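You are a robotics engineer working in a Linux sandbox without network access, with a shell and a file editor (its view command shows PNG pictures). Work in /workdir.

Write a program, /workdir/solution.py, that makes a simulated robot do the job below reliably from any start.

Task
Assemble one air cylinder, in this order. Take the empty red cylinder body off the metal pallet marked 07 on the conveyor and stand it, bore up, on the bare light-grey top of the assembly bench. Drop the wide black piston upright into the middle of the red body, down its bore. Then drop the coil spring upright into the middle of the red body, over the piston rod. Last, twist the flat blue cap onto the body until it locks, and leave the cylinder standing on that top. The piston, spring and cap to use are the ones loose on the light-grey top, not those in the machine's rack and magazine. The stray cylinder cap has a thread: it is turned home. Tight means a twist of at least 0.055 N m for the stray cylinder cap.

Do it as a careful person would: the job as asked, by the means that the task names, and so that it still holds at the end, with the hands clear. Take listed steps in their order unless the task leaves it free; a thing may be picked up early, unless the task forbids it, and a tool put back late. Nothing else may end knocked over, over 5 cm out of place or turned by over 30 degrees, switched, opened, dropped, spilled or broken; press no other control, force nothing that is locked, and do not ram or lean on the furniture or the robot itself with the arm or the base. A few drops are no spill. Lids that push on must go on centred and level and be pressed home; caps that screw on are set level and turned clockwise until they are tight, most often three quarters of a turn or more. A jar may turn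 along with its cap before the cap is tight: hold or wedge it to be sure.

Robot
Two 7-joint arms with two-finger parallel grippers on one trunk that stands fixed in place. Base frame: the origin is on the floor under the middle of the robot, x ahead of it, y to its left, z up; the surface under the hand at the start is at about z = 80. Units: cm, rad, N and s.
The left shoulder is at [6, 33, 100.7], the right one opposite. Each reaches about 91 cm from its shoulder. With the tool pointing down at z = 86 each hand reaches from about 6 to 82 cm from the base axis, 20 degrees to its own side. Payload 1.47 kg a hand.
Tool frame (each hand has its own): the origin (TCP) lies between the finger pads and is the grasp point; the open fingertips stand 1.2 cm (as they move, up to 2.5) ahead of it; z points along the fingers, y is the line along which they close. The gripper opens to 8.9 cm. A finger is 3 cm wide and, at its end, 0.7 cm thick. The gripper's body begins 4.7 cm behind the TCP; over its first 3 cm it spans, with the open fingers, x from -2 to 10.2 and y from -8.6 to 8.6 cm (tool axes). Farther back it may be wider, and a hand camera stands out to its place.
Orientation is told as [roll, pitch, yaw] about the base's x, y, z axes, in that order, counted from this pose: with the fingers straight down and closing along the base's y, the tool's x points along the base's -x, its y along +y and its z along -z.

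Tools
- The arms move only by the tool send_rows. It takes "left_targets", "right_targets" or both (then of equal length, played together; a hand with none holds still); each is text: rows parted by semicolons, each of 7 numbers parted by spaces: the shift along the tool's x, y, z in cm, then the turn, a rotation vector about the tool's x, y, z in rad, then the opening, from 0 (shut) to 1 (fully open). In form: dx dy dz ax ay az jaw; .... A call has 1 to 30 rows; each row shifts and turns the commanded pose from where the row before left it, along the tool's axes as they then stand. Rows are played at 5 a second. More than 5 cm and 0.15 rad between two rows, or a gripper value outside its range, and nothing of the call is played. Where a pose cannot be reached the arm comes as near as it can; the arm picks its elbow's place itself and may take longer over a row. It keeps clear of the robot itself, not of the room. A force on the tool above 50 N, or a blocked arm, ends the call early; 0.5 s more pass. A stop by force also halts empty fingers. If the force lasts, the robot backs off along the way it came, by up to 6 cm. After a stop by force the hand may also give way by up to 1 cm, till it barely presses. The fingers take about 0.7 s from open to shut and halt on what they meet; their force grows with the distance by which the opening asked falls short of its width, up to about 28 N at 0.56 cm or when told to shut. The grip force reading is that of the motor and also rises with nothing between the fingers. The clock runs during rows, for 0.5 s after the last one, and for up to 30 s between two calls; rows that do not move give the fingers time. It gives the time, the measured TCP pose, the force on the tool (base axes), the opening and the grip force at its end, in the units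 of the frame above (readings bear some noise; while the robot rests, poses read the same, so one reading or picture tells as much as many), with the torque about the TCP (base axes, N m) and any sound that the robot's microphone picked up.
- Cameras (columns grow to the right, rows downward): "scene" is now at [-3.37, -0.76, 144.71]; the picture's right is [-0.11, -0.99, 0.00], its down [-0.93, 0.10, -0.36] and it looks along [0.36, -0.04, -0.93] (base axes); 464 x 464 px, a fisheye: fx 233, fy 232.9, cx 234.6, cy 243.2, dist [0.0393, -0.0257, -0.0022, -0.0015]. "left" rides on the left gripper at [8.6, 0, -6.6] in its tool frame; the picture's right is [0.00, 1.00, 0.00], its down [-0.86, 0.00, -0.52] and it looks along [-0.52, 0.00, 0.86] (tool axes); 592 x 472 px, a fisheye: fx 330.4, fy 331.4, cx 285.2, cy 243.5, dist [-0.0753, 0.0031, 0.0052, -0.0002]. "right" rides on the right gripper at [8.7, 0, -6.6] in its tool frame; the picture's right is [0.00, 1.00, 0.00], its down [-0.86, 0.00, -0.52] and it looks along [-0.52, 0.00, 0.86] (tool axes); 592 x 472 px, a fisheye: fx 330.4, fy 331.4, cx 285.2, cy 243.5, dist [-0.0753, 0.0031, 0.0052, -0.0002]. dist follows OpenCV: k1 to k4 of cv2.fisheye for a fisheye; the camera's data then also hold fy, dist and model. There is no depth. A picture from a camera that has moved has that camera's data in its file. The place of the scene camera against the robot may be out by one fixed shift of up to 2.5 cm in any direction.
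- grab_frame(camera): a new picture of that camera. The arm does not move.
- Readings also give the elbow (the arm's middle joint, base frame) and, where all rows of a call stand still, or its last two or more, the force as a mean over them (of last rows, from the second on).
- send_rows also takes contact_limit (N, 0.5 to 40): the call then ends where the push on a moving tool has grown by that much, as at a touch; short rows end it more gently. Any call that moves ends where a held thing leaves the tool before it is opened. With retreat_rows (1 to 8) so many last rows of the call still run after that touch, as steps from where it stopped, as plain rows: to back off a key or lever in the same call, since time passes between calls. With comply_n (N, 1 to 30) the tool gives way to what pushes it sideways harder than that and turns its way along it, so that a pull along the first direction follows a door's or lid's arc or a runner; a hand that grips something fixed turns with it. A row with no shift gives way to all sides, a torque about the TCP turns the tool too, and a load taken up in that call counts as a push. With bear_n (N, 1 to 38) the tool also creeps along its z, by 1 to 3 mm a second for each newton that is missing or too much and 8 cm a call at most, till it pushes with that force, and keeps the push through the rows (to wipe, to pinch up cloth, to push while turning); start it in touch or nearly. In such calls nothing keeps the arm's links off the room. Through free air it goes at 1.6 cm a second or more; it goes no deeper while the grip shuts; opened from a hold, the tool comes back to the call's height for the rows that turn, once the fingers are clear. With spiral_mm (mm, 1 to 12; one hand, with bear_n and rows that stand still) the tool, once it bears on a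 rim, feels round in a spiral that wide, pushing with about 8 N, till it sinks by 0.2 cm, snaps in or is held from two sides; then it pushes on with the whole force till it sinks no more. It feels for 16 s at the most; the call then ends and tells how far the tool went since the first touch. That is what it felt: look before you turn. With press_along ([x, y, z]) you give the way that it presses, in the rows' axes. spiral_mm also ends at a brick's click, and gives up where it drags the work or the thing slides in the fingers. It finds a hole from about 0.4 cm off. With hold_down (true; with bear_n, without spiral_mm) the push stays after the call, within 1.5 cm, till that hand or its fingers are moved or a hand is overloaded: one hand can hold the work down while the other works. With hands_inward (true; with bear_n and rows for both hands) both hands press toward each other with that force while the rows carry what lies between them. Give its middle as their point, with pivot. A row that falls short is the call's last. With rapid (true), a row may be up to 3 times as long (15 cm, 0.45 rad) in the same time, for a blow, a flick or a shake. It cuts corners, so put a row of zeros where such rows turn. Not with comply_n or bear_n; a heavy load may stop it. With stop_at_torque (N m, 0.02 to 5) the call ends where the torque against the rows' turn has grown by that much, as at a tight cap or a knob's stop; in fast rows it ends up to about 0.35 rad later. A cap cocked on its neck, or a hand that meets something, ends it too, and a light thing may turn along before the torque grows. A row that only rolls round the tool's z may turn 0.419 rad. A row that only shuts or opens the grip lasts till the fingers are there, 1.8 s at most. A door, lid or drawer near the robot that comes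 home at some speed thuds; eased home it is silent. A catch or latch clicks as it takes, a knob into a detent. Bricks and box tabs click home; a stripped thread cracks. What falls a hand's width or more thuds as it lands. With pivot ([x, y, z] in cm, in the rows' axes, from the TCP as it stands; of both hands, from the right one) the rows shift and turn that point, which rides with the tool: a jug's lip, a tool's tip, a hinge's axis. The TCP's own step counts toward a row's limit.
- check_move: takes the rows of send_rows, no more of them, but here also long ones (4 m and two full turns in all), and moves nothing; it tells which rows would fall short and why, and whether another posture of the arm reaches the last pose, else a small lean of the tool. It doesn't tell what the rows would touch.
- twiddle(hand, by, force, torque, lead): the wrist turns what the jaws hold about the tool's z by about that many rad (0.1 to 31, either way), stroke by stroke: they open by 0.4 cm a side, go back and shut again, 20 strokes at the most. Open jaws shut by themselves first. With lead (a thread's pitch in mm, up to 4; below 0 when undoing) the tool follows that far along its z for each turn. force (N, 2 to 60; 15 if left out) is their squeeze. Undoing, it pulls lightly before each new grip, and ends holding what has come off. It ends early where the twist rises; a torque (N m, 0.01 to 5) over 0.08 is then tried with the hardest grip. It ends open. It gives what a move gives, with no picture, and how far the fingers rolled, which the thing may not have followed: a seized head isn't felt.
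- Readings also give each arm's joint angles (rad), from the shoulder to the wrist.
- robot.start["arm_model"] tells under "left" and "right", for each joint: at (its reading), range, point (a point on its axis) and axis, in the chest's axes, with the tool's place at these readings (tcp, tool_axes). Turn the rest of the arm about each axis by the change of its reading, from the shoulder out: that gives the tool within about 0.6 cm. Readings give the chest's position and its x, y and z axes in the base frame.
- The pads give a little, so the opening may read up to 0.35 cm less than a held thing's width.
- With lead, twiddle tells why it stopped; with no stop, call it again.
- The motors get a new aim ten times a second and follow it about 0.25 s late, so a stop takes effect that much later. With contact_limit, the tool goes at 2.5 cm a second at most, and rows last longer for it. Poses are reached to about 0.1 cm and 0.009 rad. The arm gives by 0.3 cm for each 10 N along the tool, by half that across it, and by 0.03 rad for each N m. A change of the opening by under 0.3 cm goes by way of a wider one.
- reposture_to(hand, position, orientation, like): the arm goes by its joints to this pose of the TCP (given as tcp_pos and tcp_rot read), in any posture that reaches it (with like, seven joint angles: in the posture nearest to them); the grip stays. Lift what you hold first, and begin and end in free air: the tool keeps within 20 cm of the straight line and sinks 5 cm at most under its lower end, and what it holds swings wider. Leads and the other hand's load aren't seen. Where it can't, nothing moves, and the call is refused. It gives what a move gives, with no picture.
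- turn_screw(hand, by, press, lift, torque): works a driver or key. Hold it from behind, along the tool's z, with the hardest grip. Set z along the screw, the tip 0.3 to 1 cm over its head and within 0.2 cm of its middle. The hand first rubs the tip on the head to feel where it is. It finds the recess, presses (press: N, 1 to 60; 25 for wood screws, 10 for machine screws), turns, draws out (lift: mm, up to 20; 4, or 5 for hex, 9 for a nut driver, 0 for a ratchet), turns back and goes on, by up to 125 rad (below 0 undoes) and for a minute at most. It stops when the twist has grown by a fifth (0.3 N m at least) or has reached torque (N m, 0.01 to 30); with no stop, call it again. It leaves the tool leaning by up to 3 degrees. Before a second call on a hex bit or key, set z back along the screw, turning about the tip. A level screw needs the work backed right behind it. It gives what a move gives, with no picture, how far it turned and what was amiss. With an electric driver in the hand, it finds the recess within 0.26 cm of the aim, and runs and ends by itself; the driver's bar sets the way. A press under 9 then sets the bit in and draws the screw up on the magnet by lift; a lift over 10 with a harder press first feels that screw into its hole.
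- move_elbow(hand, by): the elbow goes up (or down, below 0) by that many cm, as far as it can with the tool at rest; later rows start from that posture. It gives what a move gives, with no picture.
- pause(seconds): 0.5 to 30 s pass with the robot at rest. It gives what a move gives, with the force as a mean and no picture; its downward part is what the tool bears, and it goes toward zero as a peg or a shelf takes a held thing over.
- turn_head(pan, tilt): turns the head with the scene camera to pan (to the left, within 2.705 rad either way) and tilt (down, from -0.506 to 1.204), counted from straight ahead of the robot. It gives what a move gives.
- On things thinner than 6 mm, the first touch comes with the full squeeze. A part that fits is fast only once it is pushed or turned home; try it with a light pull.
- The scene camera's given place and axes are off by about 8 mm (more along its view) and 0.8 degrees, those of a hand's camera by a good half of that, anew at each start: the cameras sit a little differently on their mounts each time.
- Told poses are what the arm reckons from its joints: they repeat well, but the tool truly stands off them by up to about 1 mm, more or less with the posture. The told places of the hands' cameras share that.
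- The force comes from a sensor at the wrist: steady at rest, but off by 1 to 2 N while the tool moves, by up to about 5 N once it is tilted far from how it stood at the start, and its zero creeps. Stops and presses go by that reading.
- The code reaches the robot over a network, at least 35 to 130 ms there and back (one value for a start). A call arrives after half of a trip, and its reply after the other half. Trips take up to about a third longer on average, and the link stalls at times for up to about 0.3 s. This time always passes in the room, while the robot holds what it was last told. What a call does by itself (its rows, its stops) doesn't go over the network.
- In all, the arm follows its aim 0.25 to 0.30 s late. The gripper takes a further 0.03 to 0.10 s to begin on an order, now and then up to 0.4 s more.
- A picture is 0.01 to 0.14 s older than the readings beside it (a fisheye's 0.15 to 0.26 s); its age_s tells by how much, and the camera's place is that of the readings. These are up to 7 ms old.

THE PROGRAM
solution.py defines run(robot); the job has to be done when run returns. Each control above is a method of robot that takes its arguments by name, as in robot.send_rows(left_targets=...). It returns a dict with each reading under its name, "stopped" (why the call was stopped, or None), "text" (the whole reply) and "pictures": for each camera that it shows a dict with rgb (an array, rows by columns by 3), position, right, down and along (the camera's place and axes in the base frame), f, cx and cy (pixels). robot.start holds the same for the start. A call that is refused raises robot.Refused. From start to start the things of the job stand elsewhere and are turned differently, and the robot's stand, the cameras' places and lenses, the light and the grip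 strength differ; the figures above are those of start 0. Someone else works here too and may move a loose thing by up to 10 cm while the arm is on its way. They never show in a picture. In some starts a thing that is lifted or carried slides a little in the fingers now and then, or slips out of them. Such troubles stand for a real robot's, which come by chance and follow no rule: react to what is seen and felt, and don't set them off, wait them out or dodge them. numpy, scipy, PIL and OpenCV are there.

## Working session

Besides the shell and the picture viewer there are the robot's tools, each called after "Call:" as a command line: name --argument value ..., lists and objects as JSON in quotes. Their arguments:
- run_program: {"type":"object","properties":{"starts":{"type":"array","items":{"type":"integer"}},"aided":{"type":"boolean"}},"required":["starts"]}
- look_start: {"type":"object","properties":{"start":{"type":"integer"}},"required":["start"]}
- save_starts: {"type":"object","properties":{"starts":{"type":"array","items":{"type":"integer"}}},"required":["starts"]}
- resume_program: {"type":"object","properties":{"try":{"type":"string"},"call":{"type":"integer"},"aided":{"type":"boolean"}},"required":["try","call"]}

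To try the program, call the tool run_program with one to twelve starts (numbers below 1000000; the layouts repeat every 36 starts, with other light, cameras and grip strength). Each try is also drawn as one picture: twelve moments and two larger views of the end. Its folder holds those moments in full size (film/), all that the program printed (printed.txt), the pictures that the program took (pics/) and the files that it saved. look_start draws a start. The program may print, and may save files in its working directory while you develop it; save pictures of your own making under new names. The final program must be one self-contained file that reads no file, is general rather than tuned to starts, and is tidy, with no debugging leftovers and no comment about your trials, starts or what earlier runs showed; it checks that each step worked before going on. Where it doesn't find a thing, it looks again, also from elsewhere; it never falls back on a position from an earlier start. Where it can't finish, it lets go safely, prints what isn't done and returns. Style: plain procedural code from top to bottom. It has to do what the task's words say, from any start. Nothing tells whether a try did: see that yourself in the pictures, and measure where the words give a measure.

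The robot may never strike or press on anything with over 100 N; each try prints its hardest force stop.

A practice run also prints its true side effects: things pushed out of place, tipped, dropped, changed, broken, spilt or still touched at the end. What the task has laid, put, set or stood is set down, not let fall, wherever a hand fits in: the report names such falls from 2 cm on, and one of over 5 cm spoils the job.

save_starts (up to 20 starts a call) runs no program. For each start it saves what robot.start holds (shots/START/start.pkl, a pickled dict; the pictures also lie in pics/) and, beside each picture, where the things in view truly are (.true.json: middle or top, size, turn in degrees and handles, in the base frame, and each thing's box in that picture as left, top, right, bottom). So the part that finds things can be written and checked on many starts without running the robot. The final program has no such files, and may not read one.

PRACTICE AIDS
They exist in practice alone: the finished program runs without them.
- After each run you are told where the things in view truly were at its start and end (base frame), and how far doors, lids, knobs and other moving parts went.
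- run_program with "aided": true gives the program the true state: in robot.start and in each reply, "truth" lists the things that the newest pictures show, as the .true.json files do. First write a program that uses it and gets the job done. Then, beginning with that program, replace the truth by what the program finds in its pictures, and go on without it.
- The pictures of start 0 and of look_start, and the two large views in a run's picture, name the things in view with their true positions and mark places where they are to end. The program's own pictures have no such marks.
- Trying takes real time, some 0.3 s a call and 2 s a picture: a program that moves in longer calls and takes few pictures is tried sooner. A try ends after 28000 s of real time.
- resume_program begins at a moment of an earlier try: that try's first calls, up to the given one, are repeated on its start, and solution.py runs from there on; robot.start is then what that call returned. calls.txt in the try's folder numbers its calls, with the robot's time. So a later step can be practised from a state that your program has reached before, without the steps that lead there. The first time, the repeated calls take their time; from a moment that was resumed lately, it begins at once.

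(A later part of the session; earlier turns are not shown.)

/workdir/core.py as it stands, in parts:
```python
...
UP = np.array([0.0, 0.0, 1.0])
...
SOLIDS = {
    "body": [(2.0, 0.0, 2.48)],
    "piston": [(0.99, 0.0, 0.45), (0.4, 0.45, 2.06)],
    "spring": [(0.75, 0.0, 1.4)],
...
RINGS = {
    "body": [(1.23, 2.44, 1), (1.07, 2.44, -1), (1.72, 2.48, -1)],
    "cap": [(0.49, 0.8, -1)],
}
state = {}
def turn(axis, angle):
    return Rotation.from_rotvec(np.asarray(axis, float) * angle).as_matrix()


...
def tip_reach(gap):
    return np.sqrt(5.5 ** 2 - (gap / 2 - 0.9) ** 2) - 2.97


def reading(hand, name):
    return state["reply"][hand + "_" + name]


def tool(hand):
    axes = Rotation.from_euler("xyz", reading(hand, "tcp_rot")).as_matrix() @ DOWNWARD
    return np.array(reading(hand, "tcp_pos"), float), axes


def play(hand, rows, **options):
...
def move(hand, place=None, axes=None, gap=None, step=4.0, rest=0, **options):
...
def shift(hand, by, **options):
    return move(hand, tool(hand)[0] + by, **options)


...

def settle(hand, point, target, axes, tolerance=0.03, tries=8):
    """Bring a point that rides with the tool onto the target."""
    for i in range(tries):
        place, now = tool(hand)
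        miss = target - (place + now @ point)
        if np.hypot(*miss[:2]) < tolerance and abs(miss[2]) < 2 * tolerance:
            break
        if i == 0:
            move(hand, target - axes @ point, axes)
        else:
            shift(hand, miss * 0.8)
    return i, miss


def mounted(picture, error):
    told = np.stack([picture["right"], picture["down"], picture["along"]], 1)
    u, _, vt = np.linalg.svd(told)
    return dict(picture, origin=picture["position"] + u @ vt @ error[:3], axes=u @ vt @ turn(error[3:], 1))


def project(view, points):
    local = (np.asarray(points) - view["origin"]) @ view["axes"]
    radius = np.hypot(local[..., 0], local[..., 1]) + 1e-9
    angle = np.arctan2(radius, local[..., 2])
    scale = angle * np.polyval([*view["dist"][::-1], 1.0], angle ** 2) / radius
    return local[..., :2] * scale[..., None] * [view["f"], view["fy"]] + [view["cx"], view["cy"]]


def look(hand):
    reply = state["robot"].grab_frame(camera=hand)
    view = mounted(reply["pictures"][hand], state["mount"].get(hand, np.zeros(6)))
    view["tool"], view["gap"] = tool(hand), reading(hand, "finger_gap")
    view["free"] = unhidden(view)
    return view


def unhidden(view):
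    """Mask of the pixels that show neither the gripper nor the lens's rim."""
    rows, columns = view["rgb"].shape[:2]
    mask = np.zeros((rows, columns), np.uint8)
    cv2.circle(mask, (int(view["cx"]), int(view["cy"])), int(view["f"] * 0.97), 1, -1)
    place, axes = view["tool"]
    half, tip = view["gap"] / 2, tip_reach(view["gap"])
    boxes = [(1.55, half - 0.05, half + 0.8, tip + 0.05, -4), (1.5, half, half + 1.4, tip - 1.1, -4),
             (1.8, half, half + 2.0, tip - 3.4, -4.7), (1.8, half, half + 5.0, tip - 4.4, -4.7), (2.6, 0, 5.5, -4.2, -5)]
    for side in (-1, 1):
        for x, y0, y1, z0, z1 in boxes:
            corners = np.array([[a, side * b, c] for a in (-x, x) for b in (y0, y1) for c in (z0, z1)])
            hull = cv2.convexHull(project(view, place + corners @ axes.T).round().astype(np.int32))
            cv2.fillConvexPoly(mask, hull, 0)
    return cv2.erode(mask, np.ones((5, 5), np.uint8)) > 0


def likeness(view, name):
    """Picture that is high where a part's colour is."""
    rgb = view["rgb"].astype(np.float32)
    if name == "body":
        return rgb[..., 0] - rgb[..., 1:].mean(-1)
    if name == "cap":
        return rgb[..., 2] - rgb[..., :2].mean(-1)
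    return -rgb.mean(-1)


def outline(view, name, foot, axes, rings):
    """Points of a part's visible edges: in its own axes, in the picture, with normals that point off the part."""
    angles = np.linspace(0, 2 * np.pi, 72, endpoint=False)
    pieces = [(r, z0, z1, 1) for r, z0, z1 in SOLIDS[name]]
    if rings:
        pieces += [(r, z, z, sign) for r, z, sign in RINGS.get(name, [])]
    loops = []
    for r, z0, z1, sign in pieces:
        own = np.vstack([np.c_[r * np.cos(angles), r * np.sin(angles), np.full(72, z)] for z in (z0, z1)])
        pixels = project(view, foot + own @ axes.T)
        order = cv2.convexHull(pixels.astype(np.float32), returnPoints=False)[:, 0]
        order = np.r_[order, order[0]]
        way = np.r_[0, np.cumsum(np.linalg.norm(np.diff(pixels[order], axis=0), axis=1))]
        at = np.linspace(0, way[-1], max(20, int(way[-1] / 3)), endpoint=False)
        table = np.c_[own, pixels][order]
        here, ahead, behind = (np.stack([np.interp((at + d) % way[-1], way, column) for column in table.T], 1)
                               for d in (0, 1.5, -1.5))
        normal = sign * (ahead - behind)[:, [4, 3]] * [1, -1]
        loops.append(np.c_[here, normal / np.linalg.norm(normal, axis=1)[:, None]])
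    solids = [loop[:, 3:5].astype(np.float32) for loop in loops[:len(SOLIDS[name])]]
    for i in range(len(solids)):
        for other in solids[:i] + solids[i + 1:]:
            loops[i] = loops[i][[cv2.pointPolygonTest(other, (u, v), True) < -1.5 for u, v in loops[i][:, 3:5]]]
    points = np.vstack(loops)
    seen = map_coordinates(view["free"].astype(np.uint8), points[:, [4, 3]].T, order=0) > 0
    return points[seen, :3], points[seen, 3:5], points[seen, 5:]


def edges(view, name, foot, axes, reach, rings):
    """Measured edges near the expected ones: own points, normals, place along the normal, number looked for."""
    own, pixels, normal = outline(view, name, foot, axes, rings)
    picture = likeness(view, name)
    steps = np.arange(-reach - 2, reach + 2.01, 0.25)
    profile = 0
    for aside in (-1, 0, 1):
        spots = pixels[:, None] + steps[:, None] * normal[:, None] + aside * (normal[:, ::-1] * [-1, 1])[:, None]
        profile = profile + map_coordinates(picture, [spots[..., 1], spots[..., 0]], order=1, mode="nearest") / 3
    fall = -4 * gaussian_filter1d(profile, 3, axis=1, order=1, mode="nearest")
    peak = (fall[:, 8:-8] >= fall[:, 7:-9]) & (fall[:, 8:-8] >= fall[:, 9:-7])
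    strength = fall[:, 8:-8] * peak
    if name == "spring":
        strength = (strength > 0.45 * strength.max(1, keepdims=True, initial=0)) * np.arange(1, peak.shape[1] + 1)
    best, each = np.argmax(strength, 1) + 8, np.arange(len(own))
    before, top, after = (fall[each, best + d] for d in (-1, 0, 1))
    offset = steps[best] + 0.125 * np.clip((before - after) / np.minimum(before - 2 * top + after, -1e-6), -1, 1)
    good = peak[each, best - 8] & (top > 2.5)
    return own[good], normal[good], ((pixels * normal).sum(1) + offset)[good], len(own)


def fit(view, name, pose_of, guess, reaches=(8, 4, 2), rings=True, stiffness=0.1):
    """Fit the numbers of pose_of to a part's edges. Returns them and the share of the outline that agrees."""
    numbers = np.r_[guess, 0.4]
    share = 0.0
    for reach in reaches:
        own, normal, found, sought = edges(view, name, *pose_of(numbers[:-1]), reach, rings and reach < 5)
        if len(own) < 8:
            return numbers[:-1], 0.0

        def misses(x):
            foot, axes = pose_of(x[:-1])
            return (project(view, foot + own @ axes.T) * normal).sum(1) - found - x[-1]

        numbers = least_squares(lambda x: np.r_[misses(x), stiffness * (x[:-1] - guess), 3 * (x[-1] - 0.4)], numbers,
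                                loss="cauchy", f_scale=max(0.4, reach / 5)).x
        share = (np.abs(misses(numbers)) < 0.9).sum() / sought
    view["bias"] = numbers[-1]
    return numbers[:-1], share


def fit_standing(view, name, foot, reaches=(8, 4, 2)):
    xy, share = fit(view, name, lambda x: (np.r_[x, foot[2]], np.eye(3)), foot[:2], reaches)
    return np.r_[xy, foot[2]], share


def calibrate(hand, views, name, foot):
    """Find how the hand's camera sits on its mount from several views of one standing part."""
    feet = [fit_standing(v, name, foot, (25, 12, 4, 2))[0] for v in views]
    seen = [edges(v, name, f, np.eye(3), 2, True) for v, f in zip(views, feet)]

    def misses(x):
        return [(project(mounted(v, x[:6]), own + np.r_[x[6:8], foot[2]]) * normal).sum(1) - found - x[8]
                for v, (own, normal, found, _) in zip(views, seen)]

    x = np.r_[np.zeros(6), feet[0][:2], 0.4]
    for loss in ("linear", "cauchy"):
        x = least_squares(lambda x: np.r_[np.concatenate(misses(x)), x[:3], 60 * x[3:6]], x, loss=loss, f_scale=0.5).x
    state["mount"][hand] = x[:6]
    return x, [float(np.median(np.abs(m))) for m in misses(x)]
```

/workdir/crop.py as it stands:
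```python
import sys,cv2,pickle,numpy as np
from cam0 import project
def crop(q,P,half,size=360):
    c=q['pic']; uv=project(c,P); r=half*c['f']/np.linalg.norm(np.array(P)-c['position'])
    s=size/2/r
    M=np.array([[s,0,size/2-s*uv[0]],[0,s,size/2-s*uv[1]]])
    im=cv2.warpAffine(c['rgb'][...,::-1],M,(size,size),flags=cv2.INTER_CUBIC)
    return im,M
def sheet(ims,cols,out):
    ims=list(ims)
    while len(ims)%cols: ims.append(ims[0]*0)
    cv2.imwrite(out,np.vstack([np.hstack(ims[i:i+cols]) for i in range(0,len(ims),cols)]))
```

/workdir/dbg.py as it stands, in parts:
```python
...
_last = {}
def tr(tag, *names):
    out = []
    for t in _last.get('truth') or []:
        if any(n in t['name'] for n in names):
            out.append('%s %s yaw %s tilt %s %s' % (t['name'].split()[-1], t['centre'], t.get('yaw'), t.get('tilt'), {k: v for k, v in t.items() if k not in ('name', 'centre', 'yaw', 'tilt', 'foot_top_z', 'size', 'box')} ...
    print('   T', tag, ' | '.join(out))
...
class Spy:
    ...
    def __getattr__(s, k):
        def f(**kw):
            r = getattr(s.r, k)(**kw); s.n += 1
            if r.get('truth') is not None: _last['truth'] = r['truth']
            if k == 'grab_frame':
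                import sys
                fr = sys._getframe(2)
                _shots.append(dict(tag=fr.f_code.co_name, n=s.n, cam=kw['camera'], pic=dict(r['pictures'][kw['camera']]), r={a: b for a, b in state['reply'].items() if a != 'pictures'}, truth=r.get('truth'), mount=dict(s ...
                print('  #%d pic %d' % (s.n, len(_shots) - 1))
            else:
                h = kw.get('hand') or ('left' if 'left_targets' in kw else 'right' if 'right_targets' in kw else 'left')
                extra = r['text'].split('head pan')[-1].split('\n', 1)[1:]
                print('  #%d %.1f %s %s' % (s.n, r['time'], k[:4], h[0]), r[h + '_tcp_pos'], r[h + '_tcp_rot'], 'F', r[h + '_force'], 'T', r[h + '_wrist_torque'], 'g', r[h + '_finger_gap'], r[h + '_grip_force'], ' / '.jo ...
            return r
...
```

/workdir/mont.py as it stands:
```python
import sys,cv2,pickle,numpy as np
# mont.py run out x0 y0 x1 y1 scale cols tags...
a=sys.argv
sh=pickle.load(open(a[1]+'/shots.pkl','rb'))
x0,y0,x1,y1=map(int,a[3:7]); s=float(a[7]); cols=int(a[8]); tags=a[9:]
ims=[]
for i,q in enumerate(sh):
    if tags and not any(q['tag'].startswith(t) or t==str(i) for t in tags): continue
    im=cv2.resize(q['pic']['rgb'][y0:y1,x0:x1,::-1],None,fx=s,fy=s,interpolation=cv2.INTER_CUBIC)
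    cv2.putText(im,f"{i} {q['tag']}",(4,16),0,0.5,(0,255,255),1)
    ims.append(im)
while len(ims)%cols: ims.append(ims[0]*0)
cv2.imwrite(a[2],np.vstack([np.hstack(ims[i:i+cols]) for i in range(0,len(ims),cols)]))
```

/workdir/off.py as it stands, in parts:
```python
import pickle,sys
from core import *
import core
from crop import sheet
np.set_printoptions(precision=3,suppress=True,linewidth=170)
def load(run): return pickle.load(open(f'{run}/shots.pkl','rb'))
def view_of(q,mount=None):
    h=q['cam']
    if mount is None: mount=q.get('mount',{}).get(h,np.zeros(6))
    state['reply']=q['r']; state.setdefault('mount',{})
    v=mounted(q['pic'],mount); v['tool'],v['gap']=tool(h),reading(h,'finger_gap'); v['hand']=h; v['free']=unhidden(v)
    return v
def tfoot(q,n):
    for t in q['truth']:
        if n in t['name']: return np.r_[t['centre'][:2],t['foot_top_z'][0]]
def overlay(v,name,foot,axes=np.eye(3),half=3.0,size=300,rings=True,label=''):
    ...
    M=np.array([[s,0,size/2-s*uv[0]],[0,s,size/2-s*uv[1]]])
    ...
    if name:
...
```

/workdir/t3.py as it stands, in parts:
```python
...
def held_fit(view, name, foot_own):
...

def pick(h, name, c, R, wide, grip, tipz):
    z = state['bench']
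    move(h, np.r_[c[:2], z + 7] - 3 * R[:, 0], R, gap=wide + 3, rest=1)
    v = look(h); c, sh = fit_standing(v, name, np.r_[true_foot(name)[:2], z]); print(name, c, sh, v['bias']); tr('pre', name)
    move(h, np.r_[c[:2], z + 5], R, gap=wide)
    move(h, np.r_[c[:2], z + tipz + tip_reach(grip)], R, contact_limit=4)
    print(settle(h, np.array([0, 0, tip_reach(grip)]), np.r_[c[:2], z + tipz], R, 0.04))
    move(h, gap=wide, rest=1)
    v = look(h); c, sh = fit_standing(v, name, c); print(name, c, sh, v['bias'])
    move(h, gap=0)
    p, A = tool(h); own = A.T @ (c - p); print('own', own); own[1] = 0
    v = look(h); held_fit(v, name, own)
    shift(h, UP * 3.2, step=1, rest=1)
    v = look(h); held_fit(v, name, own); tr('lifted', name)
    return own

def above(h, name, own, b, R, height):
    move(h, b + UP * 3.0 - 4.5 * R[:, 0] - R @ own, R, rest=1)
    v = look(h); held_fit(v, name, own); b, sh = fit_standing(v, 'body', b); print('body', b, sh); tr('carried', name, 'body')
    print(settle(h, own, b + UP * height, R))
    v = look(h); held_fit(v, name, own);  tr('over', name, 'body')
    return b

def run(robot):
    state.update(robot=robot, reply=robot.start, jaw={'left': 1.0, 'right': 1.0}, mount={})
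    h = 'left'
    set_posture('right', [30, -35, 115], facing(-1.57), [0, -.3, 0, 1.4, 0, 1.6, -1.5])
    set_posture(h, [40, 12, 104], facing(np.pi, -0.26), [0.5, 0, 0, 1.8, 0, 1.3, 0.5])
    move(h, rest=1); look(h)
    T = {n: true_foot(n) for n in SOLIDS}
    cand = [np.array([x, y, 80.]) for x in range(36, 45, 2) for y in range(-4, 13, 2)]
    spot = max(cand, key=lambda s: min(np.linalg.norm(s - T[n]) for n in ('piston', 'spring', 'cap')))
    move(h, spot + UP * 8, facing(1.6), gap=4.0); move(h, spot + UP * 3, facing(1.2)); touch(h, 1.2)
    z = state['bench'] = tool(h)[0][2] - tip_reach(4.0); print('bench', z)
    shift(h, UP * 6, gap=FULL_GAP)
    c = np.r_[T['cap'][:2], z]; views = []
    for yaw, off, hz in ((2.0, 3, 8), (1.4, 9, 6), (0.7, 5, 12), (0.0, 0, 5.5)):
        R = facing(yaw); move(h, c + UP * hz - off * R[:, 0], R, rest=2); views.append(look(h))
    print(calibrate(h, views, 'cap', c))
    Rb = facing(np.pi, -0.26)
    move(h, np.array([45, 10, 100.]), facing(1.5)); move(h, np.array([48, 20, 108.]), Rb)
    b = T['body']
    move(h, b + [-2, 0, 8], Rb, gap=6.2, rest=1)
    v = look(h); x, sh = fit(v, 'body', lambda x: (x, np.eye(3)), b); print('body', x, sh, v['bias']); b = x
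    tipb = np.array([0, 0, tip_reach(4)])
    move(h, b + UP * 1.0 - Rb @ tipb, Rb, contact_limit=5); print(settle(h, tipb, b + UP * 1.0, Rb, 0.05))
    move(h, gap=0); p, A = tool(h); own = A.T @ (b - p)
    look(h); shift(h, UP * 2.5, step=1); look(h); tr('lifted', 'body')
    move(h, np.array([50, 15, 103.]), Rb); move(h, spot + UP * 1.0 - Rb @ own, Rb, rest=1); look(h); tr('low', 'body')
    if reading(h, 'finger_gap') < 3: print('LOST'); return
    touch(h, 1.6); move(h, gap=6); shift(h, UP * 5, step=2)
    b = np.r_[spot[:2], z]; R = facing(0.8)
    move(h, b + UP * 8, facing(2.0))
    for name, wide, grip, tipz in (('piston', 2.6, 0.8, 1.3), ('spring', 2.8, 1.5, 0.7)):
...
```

View /workdir/v/a.png

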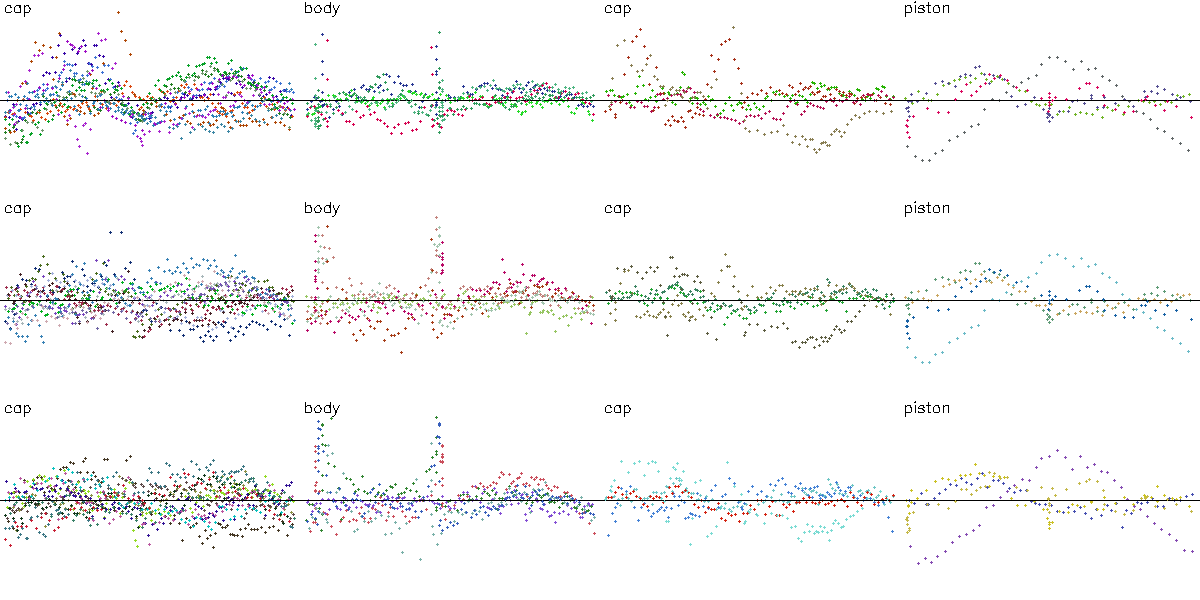

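```bash
cd /workdir; python3 - <<'E'
s=open('core.py').read()
s=s.replace('''    "body": [(2.0, 0.0, 2.48)],
    "piston": [(0.99, 0.0, 0.45), (0.4, 0.45, 2.06)],''','''    "body": [(1.99, 0.0, 2.47)],
    "piston": [(0.975, 0.0, 0.45), (0.39, 0.45, 2.05)],''')
s=s.replace('''    "body": [(1.23, 2.44, 1), (1.07, 2.44, -1), (1.72, 2.48, -1)],
    "cap": [(0.49, 0.8, -1)],
''','''    "body": [(1.225, 2.43, 1), (1.07, 2.43, -1), (1.73, 2.47, -1)],
''')
a=s.index('def likeness'); b=s.index('def outline')
s=s[:a]+'''def likeness(view, name):
    """Picture, in linear light, that is higher on a part than around it."""
    if name not in view:
        light = (view["rgb"].astype(np.float32) / 255) ** 2.2
        light /= np.median(light[view["free"]])
        weights = {"body": [1, -1, 0], "cap": [-1, 0, 0]}.get(name, [-1 / 3] * 3)
        view[name] = light @ np.array(weights, np.float32)
    return view[name]


'''+s[b:]
s=s.replace("(top > 2.5)","(top > 0.012)")
s=s.replace("np.r_[guess, 0.4]","np.r_[guess, 0.0]").replace("3 * (x[-1] - 0.4)","4 * x[-1]")
s=s.replace('''    return np.array(reading(hand, "tcp_pos"), float), axes
''','''    return np.array(reading(hand, "tcp_pos")) + state["drift"].get(hand, 0.0), axes
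''')
a=s.index('def mounted'); b=s.index('def project')
s=s[:a]+'''def told_axes(picture):
    u, _, vt = np.linalg.svd(np.stack([picture["right"], picture["down"], picture["along"]], 1))
    return u @ vt


def mounted(picture, error):
    told = told_axes(picture)
    return dict(picture, origin=picture["position"] + told @ error[:3], axes=told @ turn(error[3:], 1))


'''+s[b:]
a=s.index('def look'); b=s.index('def unhidden')
s=s[:a]+'''def view_from(hand, picture):
    view = mounted(picture, state["mount"].get(hand, np.zeros(6)))
    view["tool"], view["gap"] = tool(hand), reading(hand, "finger_gap")
    if hand in state["seat"]:
        seat, seat_axes = state["seat"][hand]
        axes = told_axes(picture) @ seat_axes.T
        view["tool"] = picture["position"] - axes @ seat, axes
        state["drift"][hand] = view["tool"][0] - reading(hand, "tcp_pos")
    view["free"] = unhidden(view)
    return view


def look(hand):
    return view_from(hand, state["robot"].grab_frame(camera=hand)["pictures"][hand])


'''+s[b:]
a=s.index('def calibrate')
s=s[:a]+'''def calibrate(hand, views, name, foot):
    """Find how the hand's camera sits on its mount from several views of one standing part."""
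    seen = []
    for view in views:
        place = fit(view, name, lambda x: (x, np.eye(3)), foot, (25, 12, 4, 2), stiffness=1.0)[0]
        seen.append(edges(view, name, place, np.eye(3), 2, True))

    def misses(x):
        return [(project(mounted(v, x[:6]), own + np.r_[x[6:8], foot[2]]) * normal).sum(1) - found - x[8]
                for v, (own, normal, found, _) in zip(views, seen)]

    x = np.r_[np.zeros(6), foot[:2], 0.0]
    for loss in ("linear", "cauchy"):
        x = least_squares(lambda x: np.r_[np.concatenate(misses(x)), x[:3], 60 * x[3:6]], x, loss=loss, f_scale=0.5).x
    state["mount"][hand] = x[:6]
    terms = np.vstack([np.c_[v["tool"][1], np.eye(3)[:, :2]] for v in views])
    seat = np.linalg.lstsq(terms, np.concatenate([v["position"] - v["tool"][0] for v in views]), rcond=None)[0]
    seat_axes = Rotation.from_matrix([v["tool"][1].T @ told_axes(v) for v in views]).mean().as_matrix()
    state["seat"][hand] = seat[:3], seat_axes
    return x, [float(np.median(np.abs(m))) for m in misses(x)], seat
'''
a=s.index('def settle'); b=s.index('def told_axes')
s=s[:a]+'''def settle(hand, point, target):
    """Bring a point that rides with the tool onto the target: by a shift, and what is left by a slight tilt."""
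    for attempt in range(4):
        place, axes = tool(hand)
        miss = target - (place + axes @ point)
        if np.hypot(*miss[:2]) < 0.03 and abs(miss[2]) < 0.07:
            break
        if np.abs(miss).max() > 0.07:
            shift(hand, miss)
        else:
            move(hand, axes=turn(np.cross(-UP, miss) / point[2], 1) @ axes)
    return attempt, miss


'''+s[b:]
open('core.py','w').write(s)
s=open('t3.py').read()
s=s.replace("mount={})","mount={}, seat={}, drift={})").replace("np.pi, -0.26","np.pi, 0.26")
s=s.replace("print(settle(h, np.array([0, 0, tip_reach(grip)]), np.r_[c[:2], z + tipz], R, 0.04))","assert sh > 0.5")
s=s.replace("print(settle(h, own, b + UP * height, R))","assert sh > 0.5; move(h, b + UP * height - R @ own, R); print(settle(h, own, b + UP * height))")
s=s.replace("v = look(h); held_fit(v, name, own);  tr('over', name, 'body')","move(h, rest=1); v = look(h); print('miss', b + UP * height - v['tool'][0] - v['tool'][1] @ own);  tr('over', name, 'body')")
s=s.replace("""    move(h, gap=0)
    p, A = tool(h); own = A.T @ (c - p); print('own', own); own[1] = 0
    v = look(h); held_fit(v, name, own)
""","""    move(h, gap=0)
    v = look(h); c2, sh = fit_standing(v, name, c, (4, 2)); p, A = v['tool']; own = A.T @ (c2 - p); print('own', A.T @ (c - p), own, sh); held_fit(v, name, own)
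""")
s=s.replace("((2.0, 3, 8), (1.4, 9, 6), (0.7, 5, 12), (0.0, 0, 5.5))","((2.9, 0, 11), (2.0, 3, 8), (1.4, 7, 6), (0.7, 4, 7), (0.0, 0, 5.5))")
s=s.replace("x, sh = fit(v, 'body', lambda x: (x, np.eye(3)), b); print('body', x, sh, v['bias']); b = x","x, sh = fit(v, 'body', lambda x: (x, np.eye(3)), b, (4, 3, 2), stiffness=1); print('body', x, sh, v['bias']); assert sh > .5 and np.linalg.norm(x - b) < .6; b = x")
s=s.replace("; print(settle(h, tipb, b + UP * 1.0, Rb, 0.05))","")
open('t3.py','w').write(s)
s=open('dbg.py').read()
s=s.replace("mount=dict(state['mount']),","mount=dict(state['mount']), seat=dict(state['seat']),")
open('dbg.py','w').write(s)
s=open('off.py').read()
a=s.index('def view_of'); b=s.index('def tfoot')
s=s[:a]+'''def view_of(q,mount=None):
    h=q['cam']
    state.update(reply=q['r'],mount=dict(q.get('mount',{})),seat=dict(q.get('seat',{})),drift={},bench=q.get('bench') or 80.0)
    if mount is not None: state['mount'][h]=mount; state['seat']={}
    return view_from(h,q['pic'])
'''+s[b:]
open('off.py','w').write(s)
E
cat core.py t3.py dbg.py > solution.py
```

```text
(no output)
```

Call:
run_program --starts '[9]' --aided true

```text
start 9: the program ran to its end; ended at 158 s after 130 calls; force stops 0; side effects: none; picture: runs/008_start9/film.png
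truly, at the start (base frame, cm): wide-bore cylinder body middle [64.8, 36.5, 98.1], turned -78.0 degrees; bench top top [36.5, -37.3, 80.0], turned -90.0 degrees; wide piston middle [37.9, -7.9, 81.0], turned -57.0 degrees; coil spring middle [31.5, -2.5, 80.7], turned 86.0 degrees; stray cylinder cap middle [48.5, -2.3, 80.4], turned -90.0 degrees
truly, at the end (base frame, cm): wide-bore cylinder body middle [40.4, 11.8, 81.2], turned 48.0 degrees; bench top top [36.5, -37.3, 80.0], turned -90.0 degrees; wide piston middle [40.4, 11.8, 81.3], turned 61.0 degrees; stray cylinder cap middle [40.4, 11.8, 82.5], turned -170.0 degrees; left signal plug middle [65.7, 16.7, 85.1], turned -90.0 degrees; left signal cable middle [69.0, 20.1, 85.8]; right plug front thumb screw middle [63.4, -18.8, 86.0], turned to 0.0 degrees (shut 0.0, open 270.0); gauge lever middle [60.6, -47.3, 94.0], turned to -0.0 degrees (shut 0.0, open 55.0); right signal plug middle [65.7, -18.8, 85.1], turned -90.0 degrees; right signal cable middle [69.1, -16.1, 86.2]; workpiece pallet middle [70.5, 39.8, 95.4], turned -90.0 degrees; right plug rear thumb screw middle [68.0, -18.8, 86.0], turned to 0.0 degrees (shut 0.0, open 270.0); gauge zero key middle [66.0, -51.7, 96.1], slid to -0.0 (shut 0.0, open 0.3)
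truly, parts that move: gauge lever turns from 0 (shut) to 55 (open) degrees: -0 at the start, -0 to -0 on the way, -0 at the end; left plug front thumb screw turns from 0 (shut) to 270 (open) degrees: 0 at the start, 0 to 0 on the way, 0 at the end; left plug rear thumb screw turns from 0 (shut) to 270 (open) degrees: 0 at the start, 0 to 0 on the way, 0 at the end; right plug front thumb screw turns from 0 (shut) to 270 (open) degrees: 0 at the start, 0 to 0 on the way, 0 at the end; right plug rear thumb screw turns from 0 (shut) to 270 (open) degrees: 0 at the start, 0 to 0 on the way, 0 at the end; spring shuttle slides from 0 (shut) to 76 (open) mm: 0 at the start, 0 to 0 on the way, 0 at the end; left clamp knob turns from 0 (shut) to 90 (open) degrees: 0 at the start, 0 to 0 on the way, 0 at the end; coupler strap slides from 0 (shut) to 8 (open) mm: 0 at the start, 0 to 0 on the way, 0 at the end
, 82.5] yaw 36.0 tilt 0 
  #110 134.5 send l [40.31, 11.93, 84.95] [0.002, 0.005, 2.6] F [0.3, -0.1, 7.0] T [0.0, -0.02, -0.01] g 4.0 27.8 
  #111 pic 36
   T turn body [40.2, 11.9, 81.2] yaw -129.0 tilt 0  | cap [40.2, 11.9, 82.5] yaw 13.0 tilt 0 
  #112 137.2 send l [40.32, 11.93, 84.94] [-0.005, 0.004, 2.196] F [-0.2, 0.4, 8.9] T [-0.01, 0.04, 0.0] g 4.0 27.9 
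  #113 pic 37
   T turn body [40.3, 11.9, 81.2] yaw -152.0 tilt 0  | cap [40.2, 11.9, 82.5] yaw -10.0 tilt 0 
  #114 139.6 send l [40.38, 11.97, 84.94] [-0.002, 0.005, 1.798] F [0.7, -1.5, 7.5] T [-0.01, 0.05, 0.0] g 4.0 28.3 
  #115 pic 38
   T turn body [40.3, 11.9, 81.2] yaw -175.0 tilt 0  | cap [40.3, 11.9, 82.5] yaw -33.0 tilt 0 
  #116 142.3 send l [40.4, 11.97, 84.93] [-0.005, 0.003, 1.396] F [0.7, 0.1, 6.9] T [0.02, 0.02, 0.0] g 4.0 27.9 
  #117 pic 39
   T turn body [40.3, 11.9, 81.2] yaw 162.0 tilt 0  | cap [40.3, 11.9, 82.5] yaw -56.0 tilt 0 
  #118 145.1 send l [40.43, 11.96, 84.93] [-0.007, 0.002, 0.993] F [-0.7, -0.2, 8.0] T [0.03, 0.02, -0.01] g 4.0 27.2 
  #119 pic 40
   T turn body [40.3, 11.9, 81.2] yaw 139.0 tilt 0  | cap [40.3, 11.9, 82.5] yaw -79.0 tilt 0 
  #120 147.4 send l [40.43, 11.95, 84.93] [-0.009, -0.007, 0.597] F [0.7, -0.6, 7.3] T [0.09, 0.03, 0.0] g 4.0 28.1 
  #121 pic 41
   T turn body [40.3, 11.9, 81.2] yaw 116.0 tilt 0  | cap [40.3, 11.9, 82.5] yaw -102.0 tilt 0 
  #122 150.1 send l [40.44, 11.9, 84.91] [-0.006, -0.003, 0.196] F [0.9, -0.3, 7.6] T [0.04, 0.06, 0.0] g 4.0 28.0 
  #123 pic 42
   T turn body [40.3, 11.9, 81.2] yaw 93.0 tilt 0  | cap [40.3, 11.9, 82.5] yaw -125.0 tilt 0 
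  #124 152.8 send l [40.46, 11.88, 84.91] [-0.002, -0.007, -0.206] F [0.9, -0.1, 7.2] T [-0.01, 0.06, 0.01] g 4.0 27.5 
  #125 pic 43
   T turn body [40.3, 11.9, 81.2] yaw 70.0 tilt 0  | cap [40.3, 11.9, 82.5] yaw -148.0 tilt 0 
  #126 155.2 send l [40.44, 11.78, 84.78] [0.002, -0.007, -0.604] F [-0.8, -0.8, 10.3] T [-0.04, 0.08, 0.01] g 4.0 27.1 
  #127 pic 44
   T turn body [40.3, 11.8, 81.2] yaw 48.0 tilt 0  | cap [40.4, 11.8, 82.5] yaw -170.0 tilt 0 
  #128 157.2 send l [40.44, 11.79, 84.78] [0.003, -0.005, -0.606] F [0.1, 0.0, 0.4] T [-0.01, 0.03, 0.0] g 5.2 0.0 
  #129 158.2 send l [40.28, 12.02, 89.42] [-0.002, -0.002, -0.606] F [-0.2, -0.3, 0.1] T [0.02, -0.02, 0.0] g 5.2 0.1 
  #130 pic 45
   T end body [40.4, 11.8, 81.2] yaw 48.0 tilt 0  | piston [40.4, 11.8, 81.3] yaw 61.0 tilt 0  | spring [40.4, 11.9, 81.5] yaw -156.0 tilt 0  | cap [40.4, 11.8, 82.5] yaw -170.0 tilt 0
```

```bash
cd /workdir; grep -v " pic " runs/008_start9/printed.txt | sed -n '11,112p' | sed -E 's/ T \[[^]]*\]//; s/\] \[[^]]*\] F/] F/; s/ send l//' | cut -c1-170; python3 mont.py runs/008_start9 v/a.png 185 190 385 410 1.25 6 13 14 15 16 17 18 19 21 22 23 24 25 26 28 29 30 31 32
```

```text
  #13 23.5 [49.78, 4.62, 86.02] F [0.2, -0.3, 0.3] g 8.87 0.2 
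  #15 25.8 [51.53, 0.2, 87.19] F [0.0, -0.1, 0.0] g 8.87 0.1 
  #17 28.2 [48.51, -2.26, 85.55] F [0.2, -0.5, 0.2] g 8.87 0.2 
(array([-0.02 , -0.188, -0.612, -0.005,  0.015, -0.005, 48.623, -2.33 ,  0.029]), [0.14305931050786463, 0.11272125715589709, 0.11079392284756046, 0.2060810299825125, 0.24
  #19 31.3 [44.93, 10.1, 99.91] F [-0.3, -0.3, -0.8] g 8.87 0.2 
  #20 34.3 [48.11, 19.87, 108.13] F [-0.1, -0.5, 0.6] g 8.87 0.1 
  #21 36.3 [62.83, 36.59, 104.66] F [-0.1, -0.4, 0.0] g 6.15 0.1 
body [64.805 36.536 96.942] 0.8992537313432836 0.014620505141707728
  #23 38.9 [64.21, 36.5, 100.27] F [0.0, -0.3, 0.1] g 6.15 0.0 
  #24 40.7 [64.21, 36.55, 100.34] F [-0.1, -0.2, 2.7] g 3.96 27.5 
  #26 42.0 [64.24, 36.56, 102.83] F [0.2, -0.2, 0.2] g 3.96 28.0 
   T lifted body [64.8, 36.4, 100.5] yaw -78.0 tilt 0 
  #28 44.1 [50.03, 15.11, 102.96] F [0.1, 0.2, 0.2] g 3.96 27.7 
  #29 46.1 [39.44, 12.0, 84.36] F [-0.2, 0.2, -0.1] g 3.96 27.7 
   T low body [40.0, 12.0, 82.1] yaw -78.0 tilt 1 
  #31 48.6 [39.46, 12.0, 83.49] F [-0.1, -0.1, 0.6] g 3.96 27.9 stopped in row 8 (left hand): TOUCH
  #32 49.6 [39.46, 12.0, 83.49] F [0.1, -0.2, 0.5] g 5.97 0.0 
  #33 50.8 [39.47, 12.0, 88.5] F [-0.1, 0.3, 0.4] g 6.0 0.1 
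  #34 53.2 [40.05, 12.0, 88.07] F [-0.1, 0.0, 0.2] g 6.0 0.1 
  #35 55.8 [40.08, -5.68, 86.85] F [0.2, -0.4, 0.3] g 5.59 0.1 
piston [38.011 -8.001 80.071] 1.0 0.049741447329676544
   T pre piston [37.9, -7.9, 81.0] yaw -57.0 tilt 0 
  #37 57.3 [38.03, -7.92, 85.04] F [0.2, -0.1, 0.2] g 2.6 0.0 
  #38 58.4 [38.08, -7.95, 83.85] F [-0.1, -0.1, 0.4] g 2.6 0.1 
  #39 59.4 [38.09, -7.96, 83.87] F [-0.2, 0.0, 0.4] g 2.6 0.0 
piston [37.961 -7.966 80.071] 1.0 0.25546547028139777
  #41 60.8 [38.09, -7.96, 83.87] F [-0.3, 0.0, 0.4] g 0.77 28.0 
own [0.022 0.073 3.843] [0.009 0.006 3.843] 1.0
held piston d [-0.098  0.002  0.112] tilt 0.002 share 1.0 bias 0.0
  #43 62.5 [38.07, -7.97, 87.11] F [0.2, -0.5, 0.3] g 0.77 27.7 
held piston d [-0.132 -0.002  0.164] tilt 0.014 share 1.0 bias 0.0
   T lifted piston [37.9, -8.0, 84.3] yaw -58.0 tilt 0 
  #45 64.7 [43.17, 15.32, 86.91] F [0.1, -0.2, 0.0] g 0.77 28.1 
held piston d [-0.094  0.005  0.095] tilt -0.007 share 1.0 bias -0.0
body [40.085 11.918 80.071] 0.9390243902439024
   T carried body [40.0, 12.0, 81.2] yaw -78.0 tilt 0  | piston [43.1, 15.3, 84.1] yaw -58.0 tilt 0 
  #47 65.9 [40.04, 11.96, 86.42] F [-0.1, 0.0, 0.2] g 0.77 27.3 
  #48 66.7 [40.1, 11.94, 86.42] F [0.2, -0.4, 0.0] g 0.77 28.1 
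  #49 67.5 [40.08, 11.96, 86.42] F [0.3, -0.1, 0.3] g 0.77 28.0 
  #50 68.4 [40.09, 11.97, 86.42] F [-0.1, -0.2, 0.4] g 0.77 27.8 
(3, array([ 0.009, -0.009,  0.056]))
  #51 69.4 [40.09, 11.97, 86.42] F [0.1, -0.1, 0.4] g 0.77 28.0 
miss [ 0.016 -0.006  0.1  ]
   T over body [40.0, 12.0, 81.2] yaw -78.0 tilt 0  | piston [40.0, 12.0, 83.6] yaw -58.0 tilt 0 
  #53 73.7 [40.15, 11.95, 85.06] F [-0.2, 0.1, 0.8] g 0.77 27.9 stopped in row 18 (left hand): TOUCH
foot at [ 0.047 -0.018  1.16 ]
   T in body [40.0, 12.0, 81.3] yaw -78.0 tilt 0  | piston [40.1, 11.9, 82.3] yaw -58.0 tilt 0 
  #55 74.6 [40.15, 11.95, 85.06] F [-0.5, 0.1, 0.8] g 0.77 27.6 
  #56 75.6 [40.15, 11.94, 85.09] F [-0.2, -0.3, 1.0] g 1.84 0.1 
  #57 76.6 [40.08, 11.97, 87.12] F [0.2, -0.3, 0.6] g 1.84 0.0 
  #58 78.2 [46.12, 18.12, 86.0] F [0.0, -0.2, 0.2] g 6.04 0.1 
   T done body [40.1, 11.9, 81.2] yaw -78.0 tilt 0  | piston [40.1, 11.9, 81.3] yaw -65.0 tilt 0 
  #60 80.4 [33.71, -0.42, 87.09] F [0.1, -0.3, 0.3] g 5.76 0.1 
spring [31.586 -2.547 80.071] 1.0 0.4461787706183262
   T pre spring [31.5, -2.5, 80.7] yaw 86.0 tilt 0 
  #62 81.9 [31.57, -2.46, 85.0] F [0.1, -0.2, -0.2] g 2.75 0.0 
  #63 83.2 [31.61, -2.52, 83.29] F [0.3, 0.0, 0.4] g 2.75 0.0 
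  #64 84.2 [31.61, -2.53, 83.31] F [0.3, -0.2, 0.3] g 2.75 0.0 
spring [31.525 -2.624 80.071] 0.96 0.3959870558886457
  #66 85.5 [31.61, -2.53, 83.3] F [0.2, -0.2, 0.5] g 1.48 27.6 
own [0.02  0.007 3.25 ] [0.025 0.052 3.249] 0.9545454545454546
held spring d [ 1.832  0.315 -1.671] tilt 0.535 share 0.44 bias -0.0
  #68 87.3 [31.61, -2.56, 86.5] F [0.0, -0.2, -0.1] g 1.48 28.4 
held spring d [-0.196 -0.019  0.165] tilt -0.063 share 1.0 bias -0.0
   T lifted spring [31.5, -2.5, 83.9] yaw 86.0 tilt 0 
  #70 89.6 [43.28, 15.21, 86.37] F [0.1, -0.3, 0.3] g 1.48 28.0 
held spring d [-0.165 -0.02   0.13 ] tilt -0.063 share 1.0 bias -0.0
body [40.082 11.875 80.071] 0.9271137026239067
   T carried body [40.1, 11.9, 81.2] yaw -78.0 tilt 0  | spring [43.2, 15.2, 83.8] yaw 86.0 tilt 0 
  #72 90.9 [40.18, 11.97, 85.88] F [0.2, 0.5, -0.2] g 1.48 28.0 
  #73 91.7 [40.15, 11.97, 85.88] F [0.5, 0.0, 0.3] g 1.48 28.3 
  #74 92.5 [40.13, 11.96, 85.88] F [0.4, -0.2, 0.4] g 1.48 27.9 
(2, array([0.009, 0.003, 0.042]))
  #75 93.5 [40.14, 11.96, 85.88] F [0.4, -0.3, 0.4] g 1.48 27.8 
miss [0.019 0.    0.022]
   T over body [40.1, 11.9, 81.2] yaw -78.0 tilt 0  | spring [40.1, 11.9, 83.3] yaw 86.0 tilt 1 
  #77 96.3 [40.16, 11.94, 85.11] F [0.1, -0.4, 0.7] g 1.48 28.4 stopped in row 10 (left hand): TOUCH
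foot at [ 0.005 -0.017  1.828]
   T in body [40.1, 11.9, 81.3] yaw -78.0 tilt 0  | spring [40.1, 11.9, 82.5] yaw 86.0 tilt 1 
  #79 97.3 [40.17, 11.94, 85.11] F [0.0, -0.2, 0.7] g 1.48 27.5 
  #80 98.3 [40.16, 11.94, 85.11] F [0.4, -0.3, 0.6] g 2.48 0.1 
  #81 99.3 [40.21, 11.96, 87.18] F [0.3, -0.4, 0.2] g 2.48 0.1 
  #82 100.7 [46.05, 18.11, 86.01] F [0.1, -0.1, 0.1] g 6.0 0.2 
   T done body [40.0, 12.0, 81.2] yaw -78.0 tilt 0  | spring [40.1, 11.9, 81.5] yaw 78.0 tilt 0 
  #84 102.8 [50.64, -0.13, 86.96] F [0.3, -0.3, 0.2] g 8.19 0.0 
cap [48.608 -2.299 80.071] 1.0 0.017124021544104723
   T pre cap [48.5, -2.3, 80.4] yaw -90.0 tilt 0 
  #86 104.3 [48.62, -2.22, 85.03] F [0.0, -0.2, 0.1] g 5.2 0.1 
  #87 105.8 [48.63, -2.24, 82.88] F [0.1, -0.1, 0.6] g 5.2 0.0 
  #88 106.8 [48.65, -2.25, 82.93] F [0.3, -0.2, 0.0] g 5.2 0.1 
cap [48.568 -2.341 80.071] 0.84375 -0.155963626928826
  #90 108.0 [48.64, -2.25, 82.92] F [0.3, -0.3, -0.1] g 4.0 28.1 
own [ 0.073 -0.003  2.872] [0.073 0.014 2.872] 0.8695652173913043
held cap d [-0.068  0.003  0.06 ] tilt -0.015 share 0.88 bias -0.0
  #92 109.8 [48.65, -2.23, 86.13] F [-0.1, -0.3, 0.0] g 4.0 27.7 
held cap d [-0.063  0.012  0.061] tilt -0.012 share 0.94 bias -0.0
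   T lifted cap [48.5, -2.3, 83.6] yaw -90.0 tilt 0 
  #94 112.3 [43.26, 15.19, 86.04] F [-0.5, 0.4, 0.0] g 4.0 27.8 
  #95 116.2 [40.11, 12.06, 86.2] F [0.0, -0.1, 0.1] g 4.0 27.7 
  #96 119.2 [40.0, 11.82, 86.07] F [0.4, -0.4, 0.3] g 4.0 28.0 
  #97 120.5 [37.81, 7.99, 85.97] F [0.2, 0.1, 0.1] g 4.0 28.0 
held cap d [-0.022  0.014  0.018] tilt -0.006 share 1.0 bias -0.0
```

View /workdir/v/a.png

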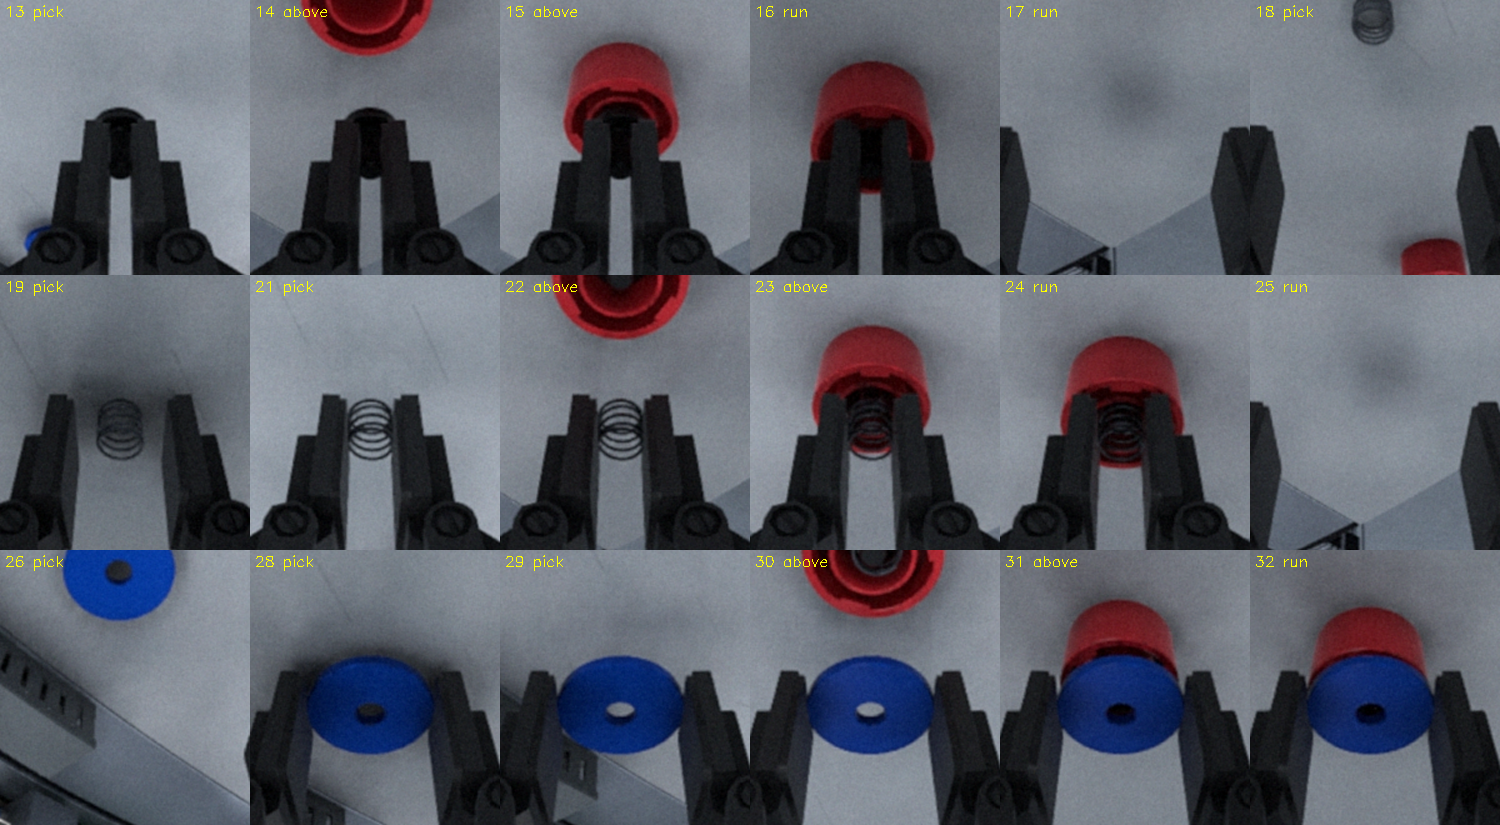

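```bash
cd /workdir; grep -v " pic " runs/008_start9/printed.txt | sed -n '113,134p' | sed -E 's/ send l//' | cut -c1-210
```

```text
body [40.148 11.99  80.071] 0.8929577464788733
   T carried body [40.0, 12.0, 81.2] yaw -78.0 tilt 0  | cap [37.7, 8.0, 83.5] yaw 104.0 tilt 0 
  #99 121.7 [40.15, 11.95, 85.81] [0.003, 0.002, -2.087] F [0.3, -0.2, 0.3] T [0.04, 0.05, -0.01] g 4.0 28.0 
(0, array([-0.008,  0.026,  0.031]))
  #100 122.7 [40.16, 11.96, 85.81] [0.003, 0.002, -2.087] F [0.0, -0.3, 0.3] T [0.04, 0.01, -0.01] g 4.0 27.9 
miss [-0.038 -0.001 -0.003]
   T over body [40.0, 12.0, 81.2] yaw -78.0 tilt 0  | cap [40.1, 12.0, 83.4] yaw 104.0 tilt 0 
  #102 125.2 [40.22, 11.95, 85.31] [0.003, 0.002, -2.085] F [0.3, 0.0, 1.1] T [0.03, 0.08, -0.01] g 4.0 27.6 stopped in row 9 (left hand): TOUCH
foot at [ 0.098 -0.01   2.403]
   T on body [40.0, 11.9, 81.2] yaw -78.0 tilt 0  | piston [40.0, 11.9, 81.3] yaw -65.0 tilt 0  | spring [40.1, 11.9, 81.5] yaw 78.0 tilt 0  | cap [40.1, 11.9, 82.8] yaw 104.0 tilt 0 
  #104 127.1 [40.24, 11.93, 84.99] [0.005, 0.0, -2.485] F [-0.8, 0.1, 7.9] T [0.05, 0.06, 0.0] g 4.0 28.2 
   T turn body [40.2, 11.9, 81.2] yaw -81.0 tilt 0  | cap [40.2, 11.9, 82.5] yaw 82.0 tilt 0 
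  #106 129.0 [40.29, 11.93, 84.97] [0.003, 0.009, -2.889] F [0.3, 0.0, 7.3] T [0.0, 0.01, 0.0] g 4.0 27.7 
   T turn body [40.2, 11.9, 81.2] yaw -87.0 tilt 0  | cap [40.2, 11.9, 82.5] yaw 59.0 tilt 0 
  #108 131.8 [40.32, 11.89, 84.95] [0.004, 0.01, 2.997] F [0.6, -0.4, 7.4] T [0.02, 0.01, 0.0] g 4.0 27.8 
   T turn body [40.3, 11.8, 81.2] yaw -106.0 tilt 0  | cap [40.3, 11.8, 82.5] yaw 36.0 tilt 0 
  #110 134.5 [40.31, 11.93, 84.95] [0.002, 0.005, 2.6] F [0.3, -0.1, 7.0] T [0.0, -0.02, -0.01] g 4.0 27.8 
   T turn body [40.2, 11.9, 81.2] yaw -129.0 tilt 0  | cap [40.2, 11.9, 82.5] yaw 13.0 tilt 0 
  #112 137.2 [40.32, 11.93, 84.94] [-0.005, 0.004, 2.196] F [-0.2, 0.4, 8.9] T [-0.01, 0.04, 0.0] g 4.0 27.9 
   T turn body [40.3, 11.9, 81.2] yaw -152.0 tilt 0  | cap [40.2, 11.9, 82.5] yaw -10.0 tilt 0 
  #114 139.6 [40.38, 11.97, 84.94] [-0.002, 0.005, 1.798] F [0.7, -1.5, 7.5] T [-0.01, 0.05, 0.0] g 4.0 28.3 
   T turn body [40.3, 11.9, 81.2] yaw -175.0 tilt 0  | cap [40.3, 11.9, 82.5] yaw -33.0 tilt 0 
```

```bash
cd /workdir; cat > t5.py <<'E'

def rel():
    T = {t['name'].split()[-1]: t for t in _last['truth']}
    print('      rel', (T['cap']['yaw'] - T['body']['yaw']) % 360, 'body', T['body']['yaw'], T['body']['centre'], T['cap']['centre'], T['cap']['foot_top_z'])
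def run(robot):
    state.update(robot=robot, reply=robot.start, jaw={'left': 0.0, 'right': 1.0}, mount={}, seat={}, drift={})
    h = 'left'
    look(h); rel()
    def tw(a, n, N, T):
        play(h, [[0, 0, 0, 0, 0, a, 0]] * n, bear_n=N, stop_at_torque=T); print('   N', N, 'T', T); rel()
    play(h, [[0] * 7] * 3, bear_n=8); rel()
    for i in range(6): tw(0.03, 6, 8, 0.03)
    tw(0.03, 10, 8, 0.05); tw(0.03, 10, 8, 0.07)
    play(h, [[0] * 7] * 5, bear_n=20); rel()
    tw(0.03, 10, 20, 0.05); tw(0.03, 10, 20, 0.07); tw(0.03, 10, 20, 0.1); tw(0.03, 10, 20, 0.13)
    play(h, [[0] * 7] * 5, bear_n=30); rel()
    tw(0.03, 10, 30, 0.1); tw(0.03, 10, 30, 0.15)
    shift(h, UP * 2, step=0.5); look(h); rel()
    shift(h, -UP * 3, step=0.15, contact_limit=3); rel()
E
cat core.py t5.py dbg.py > solution.py
```

```text
(no output)
```

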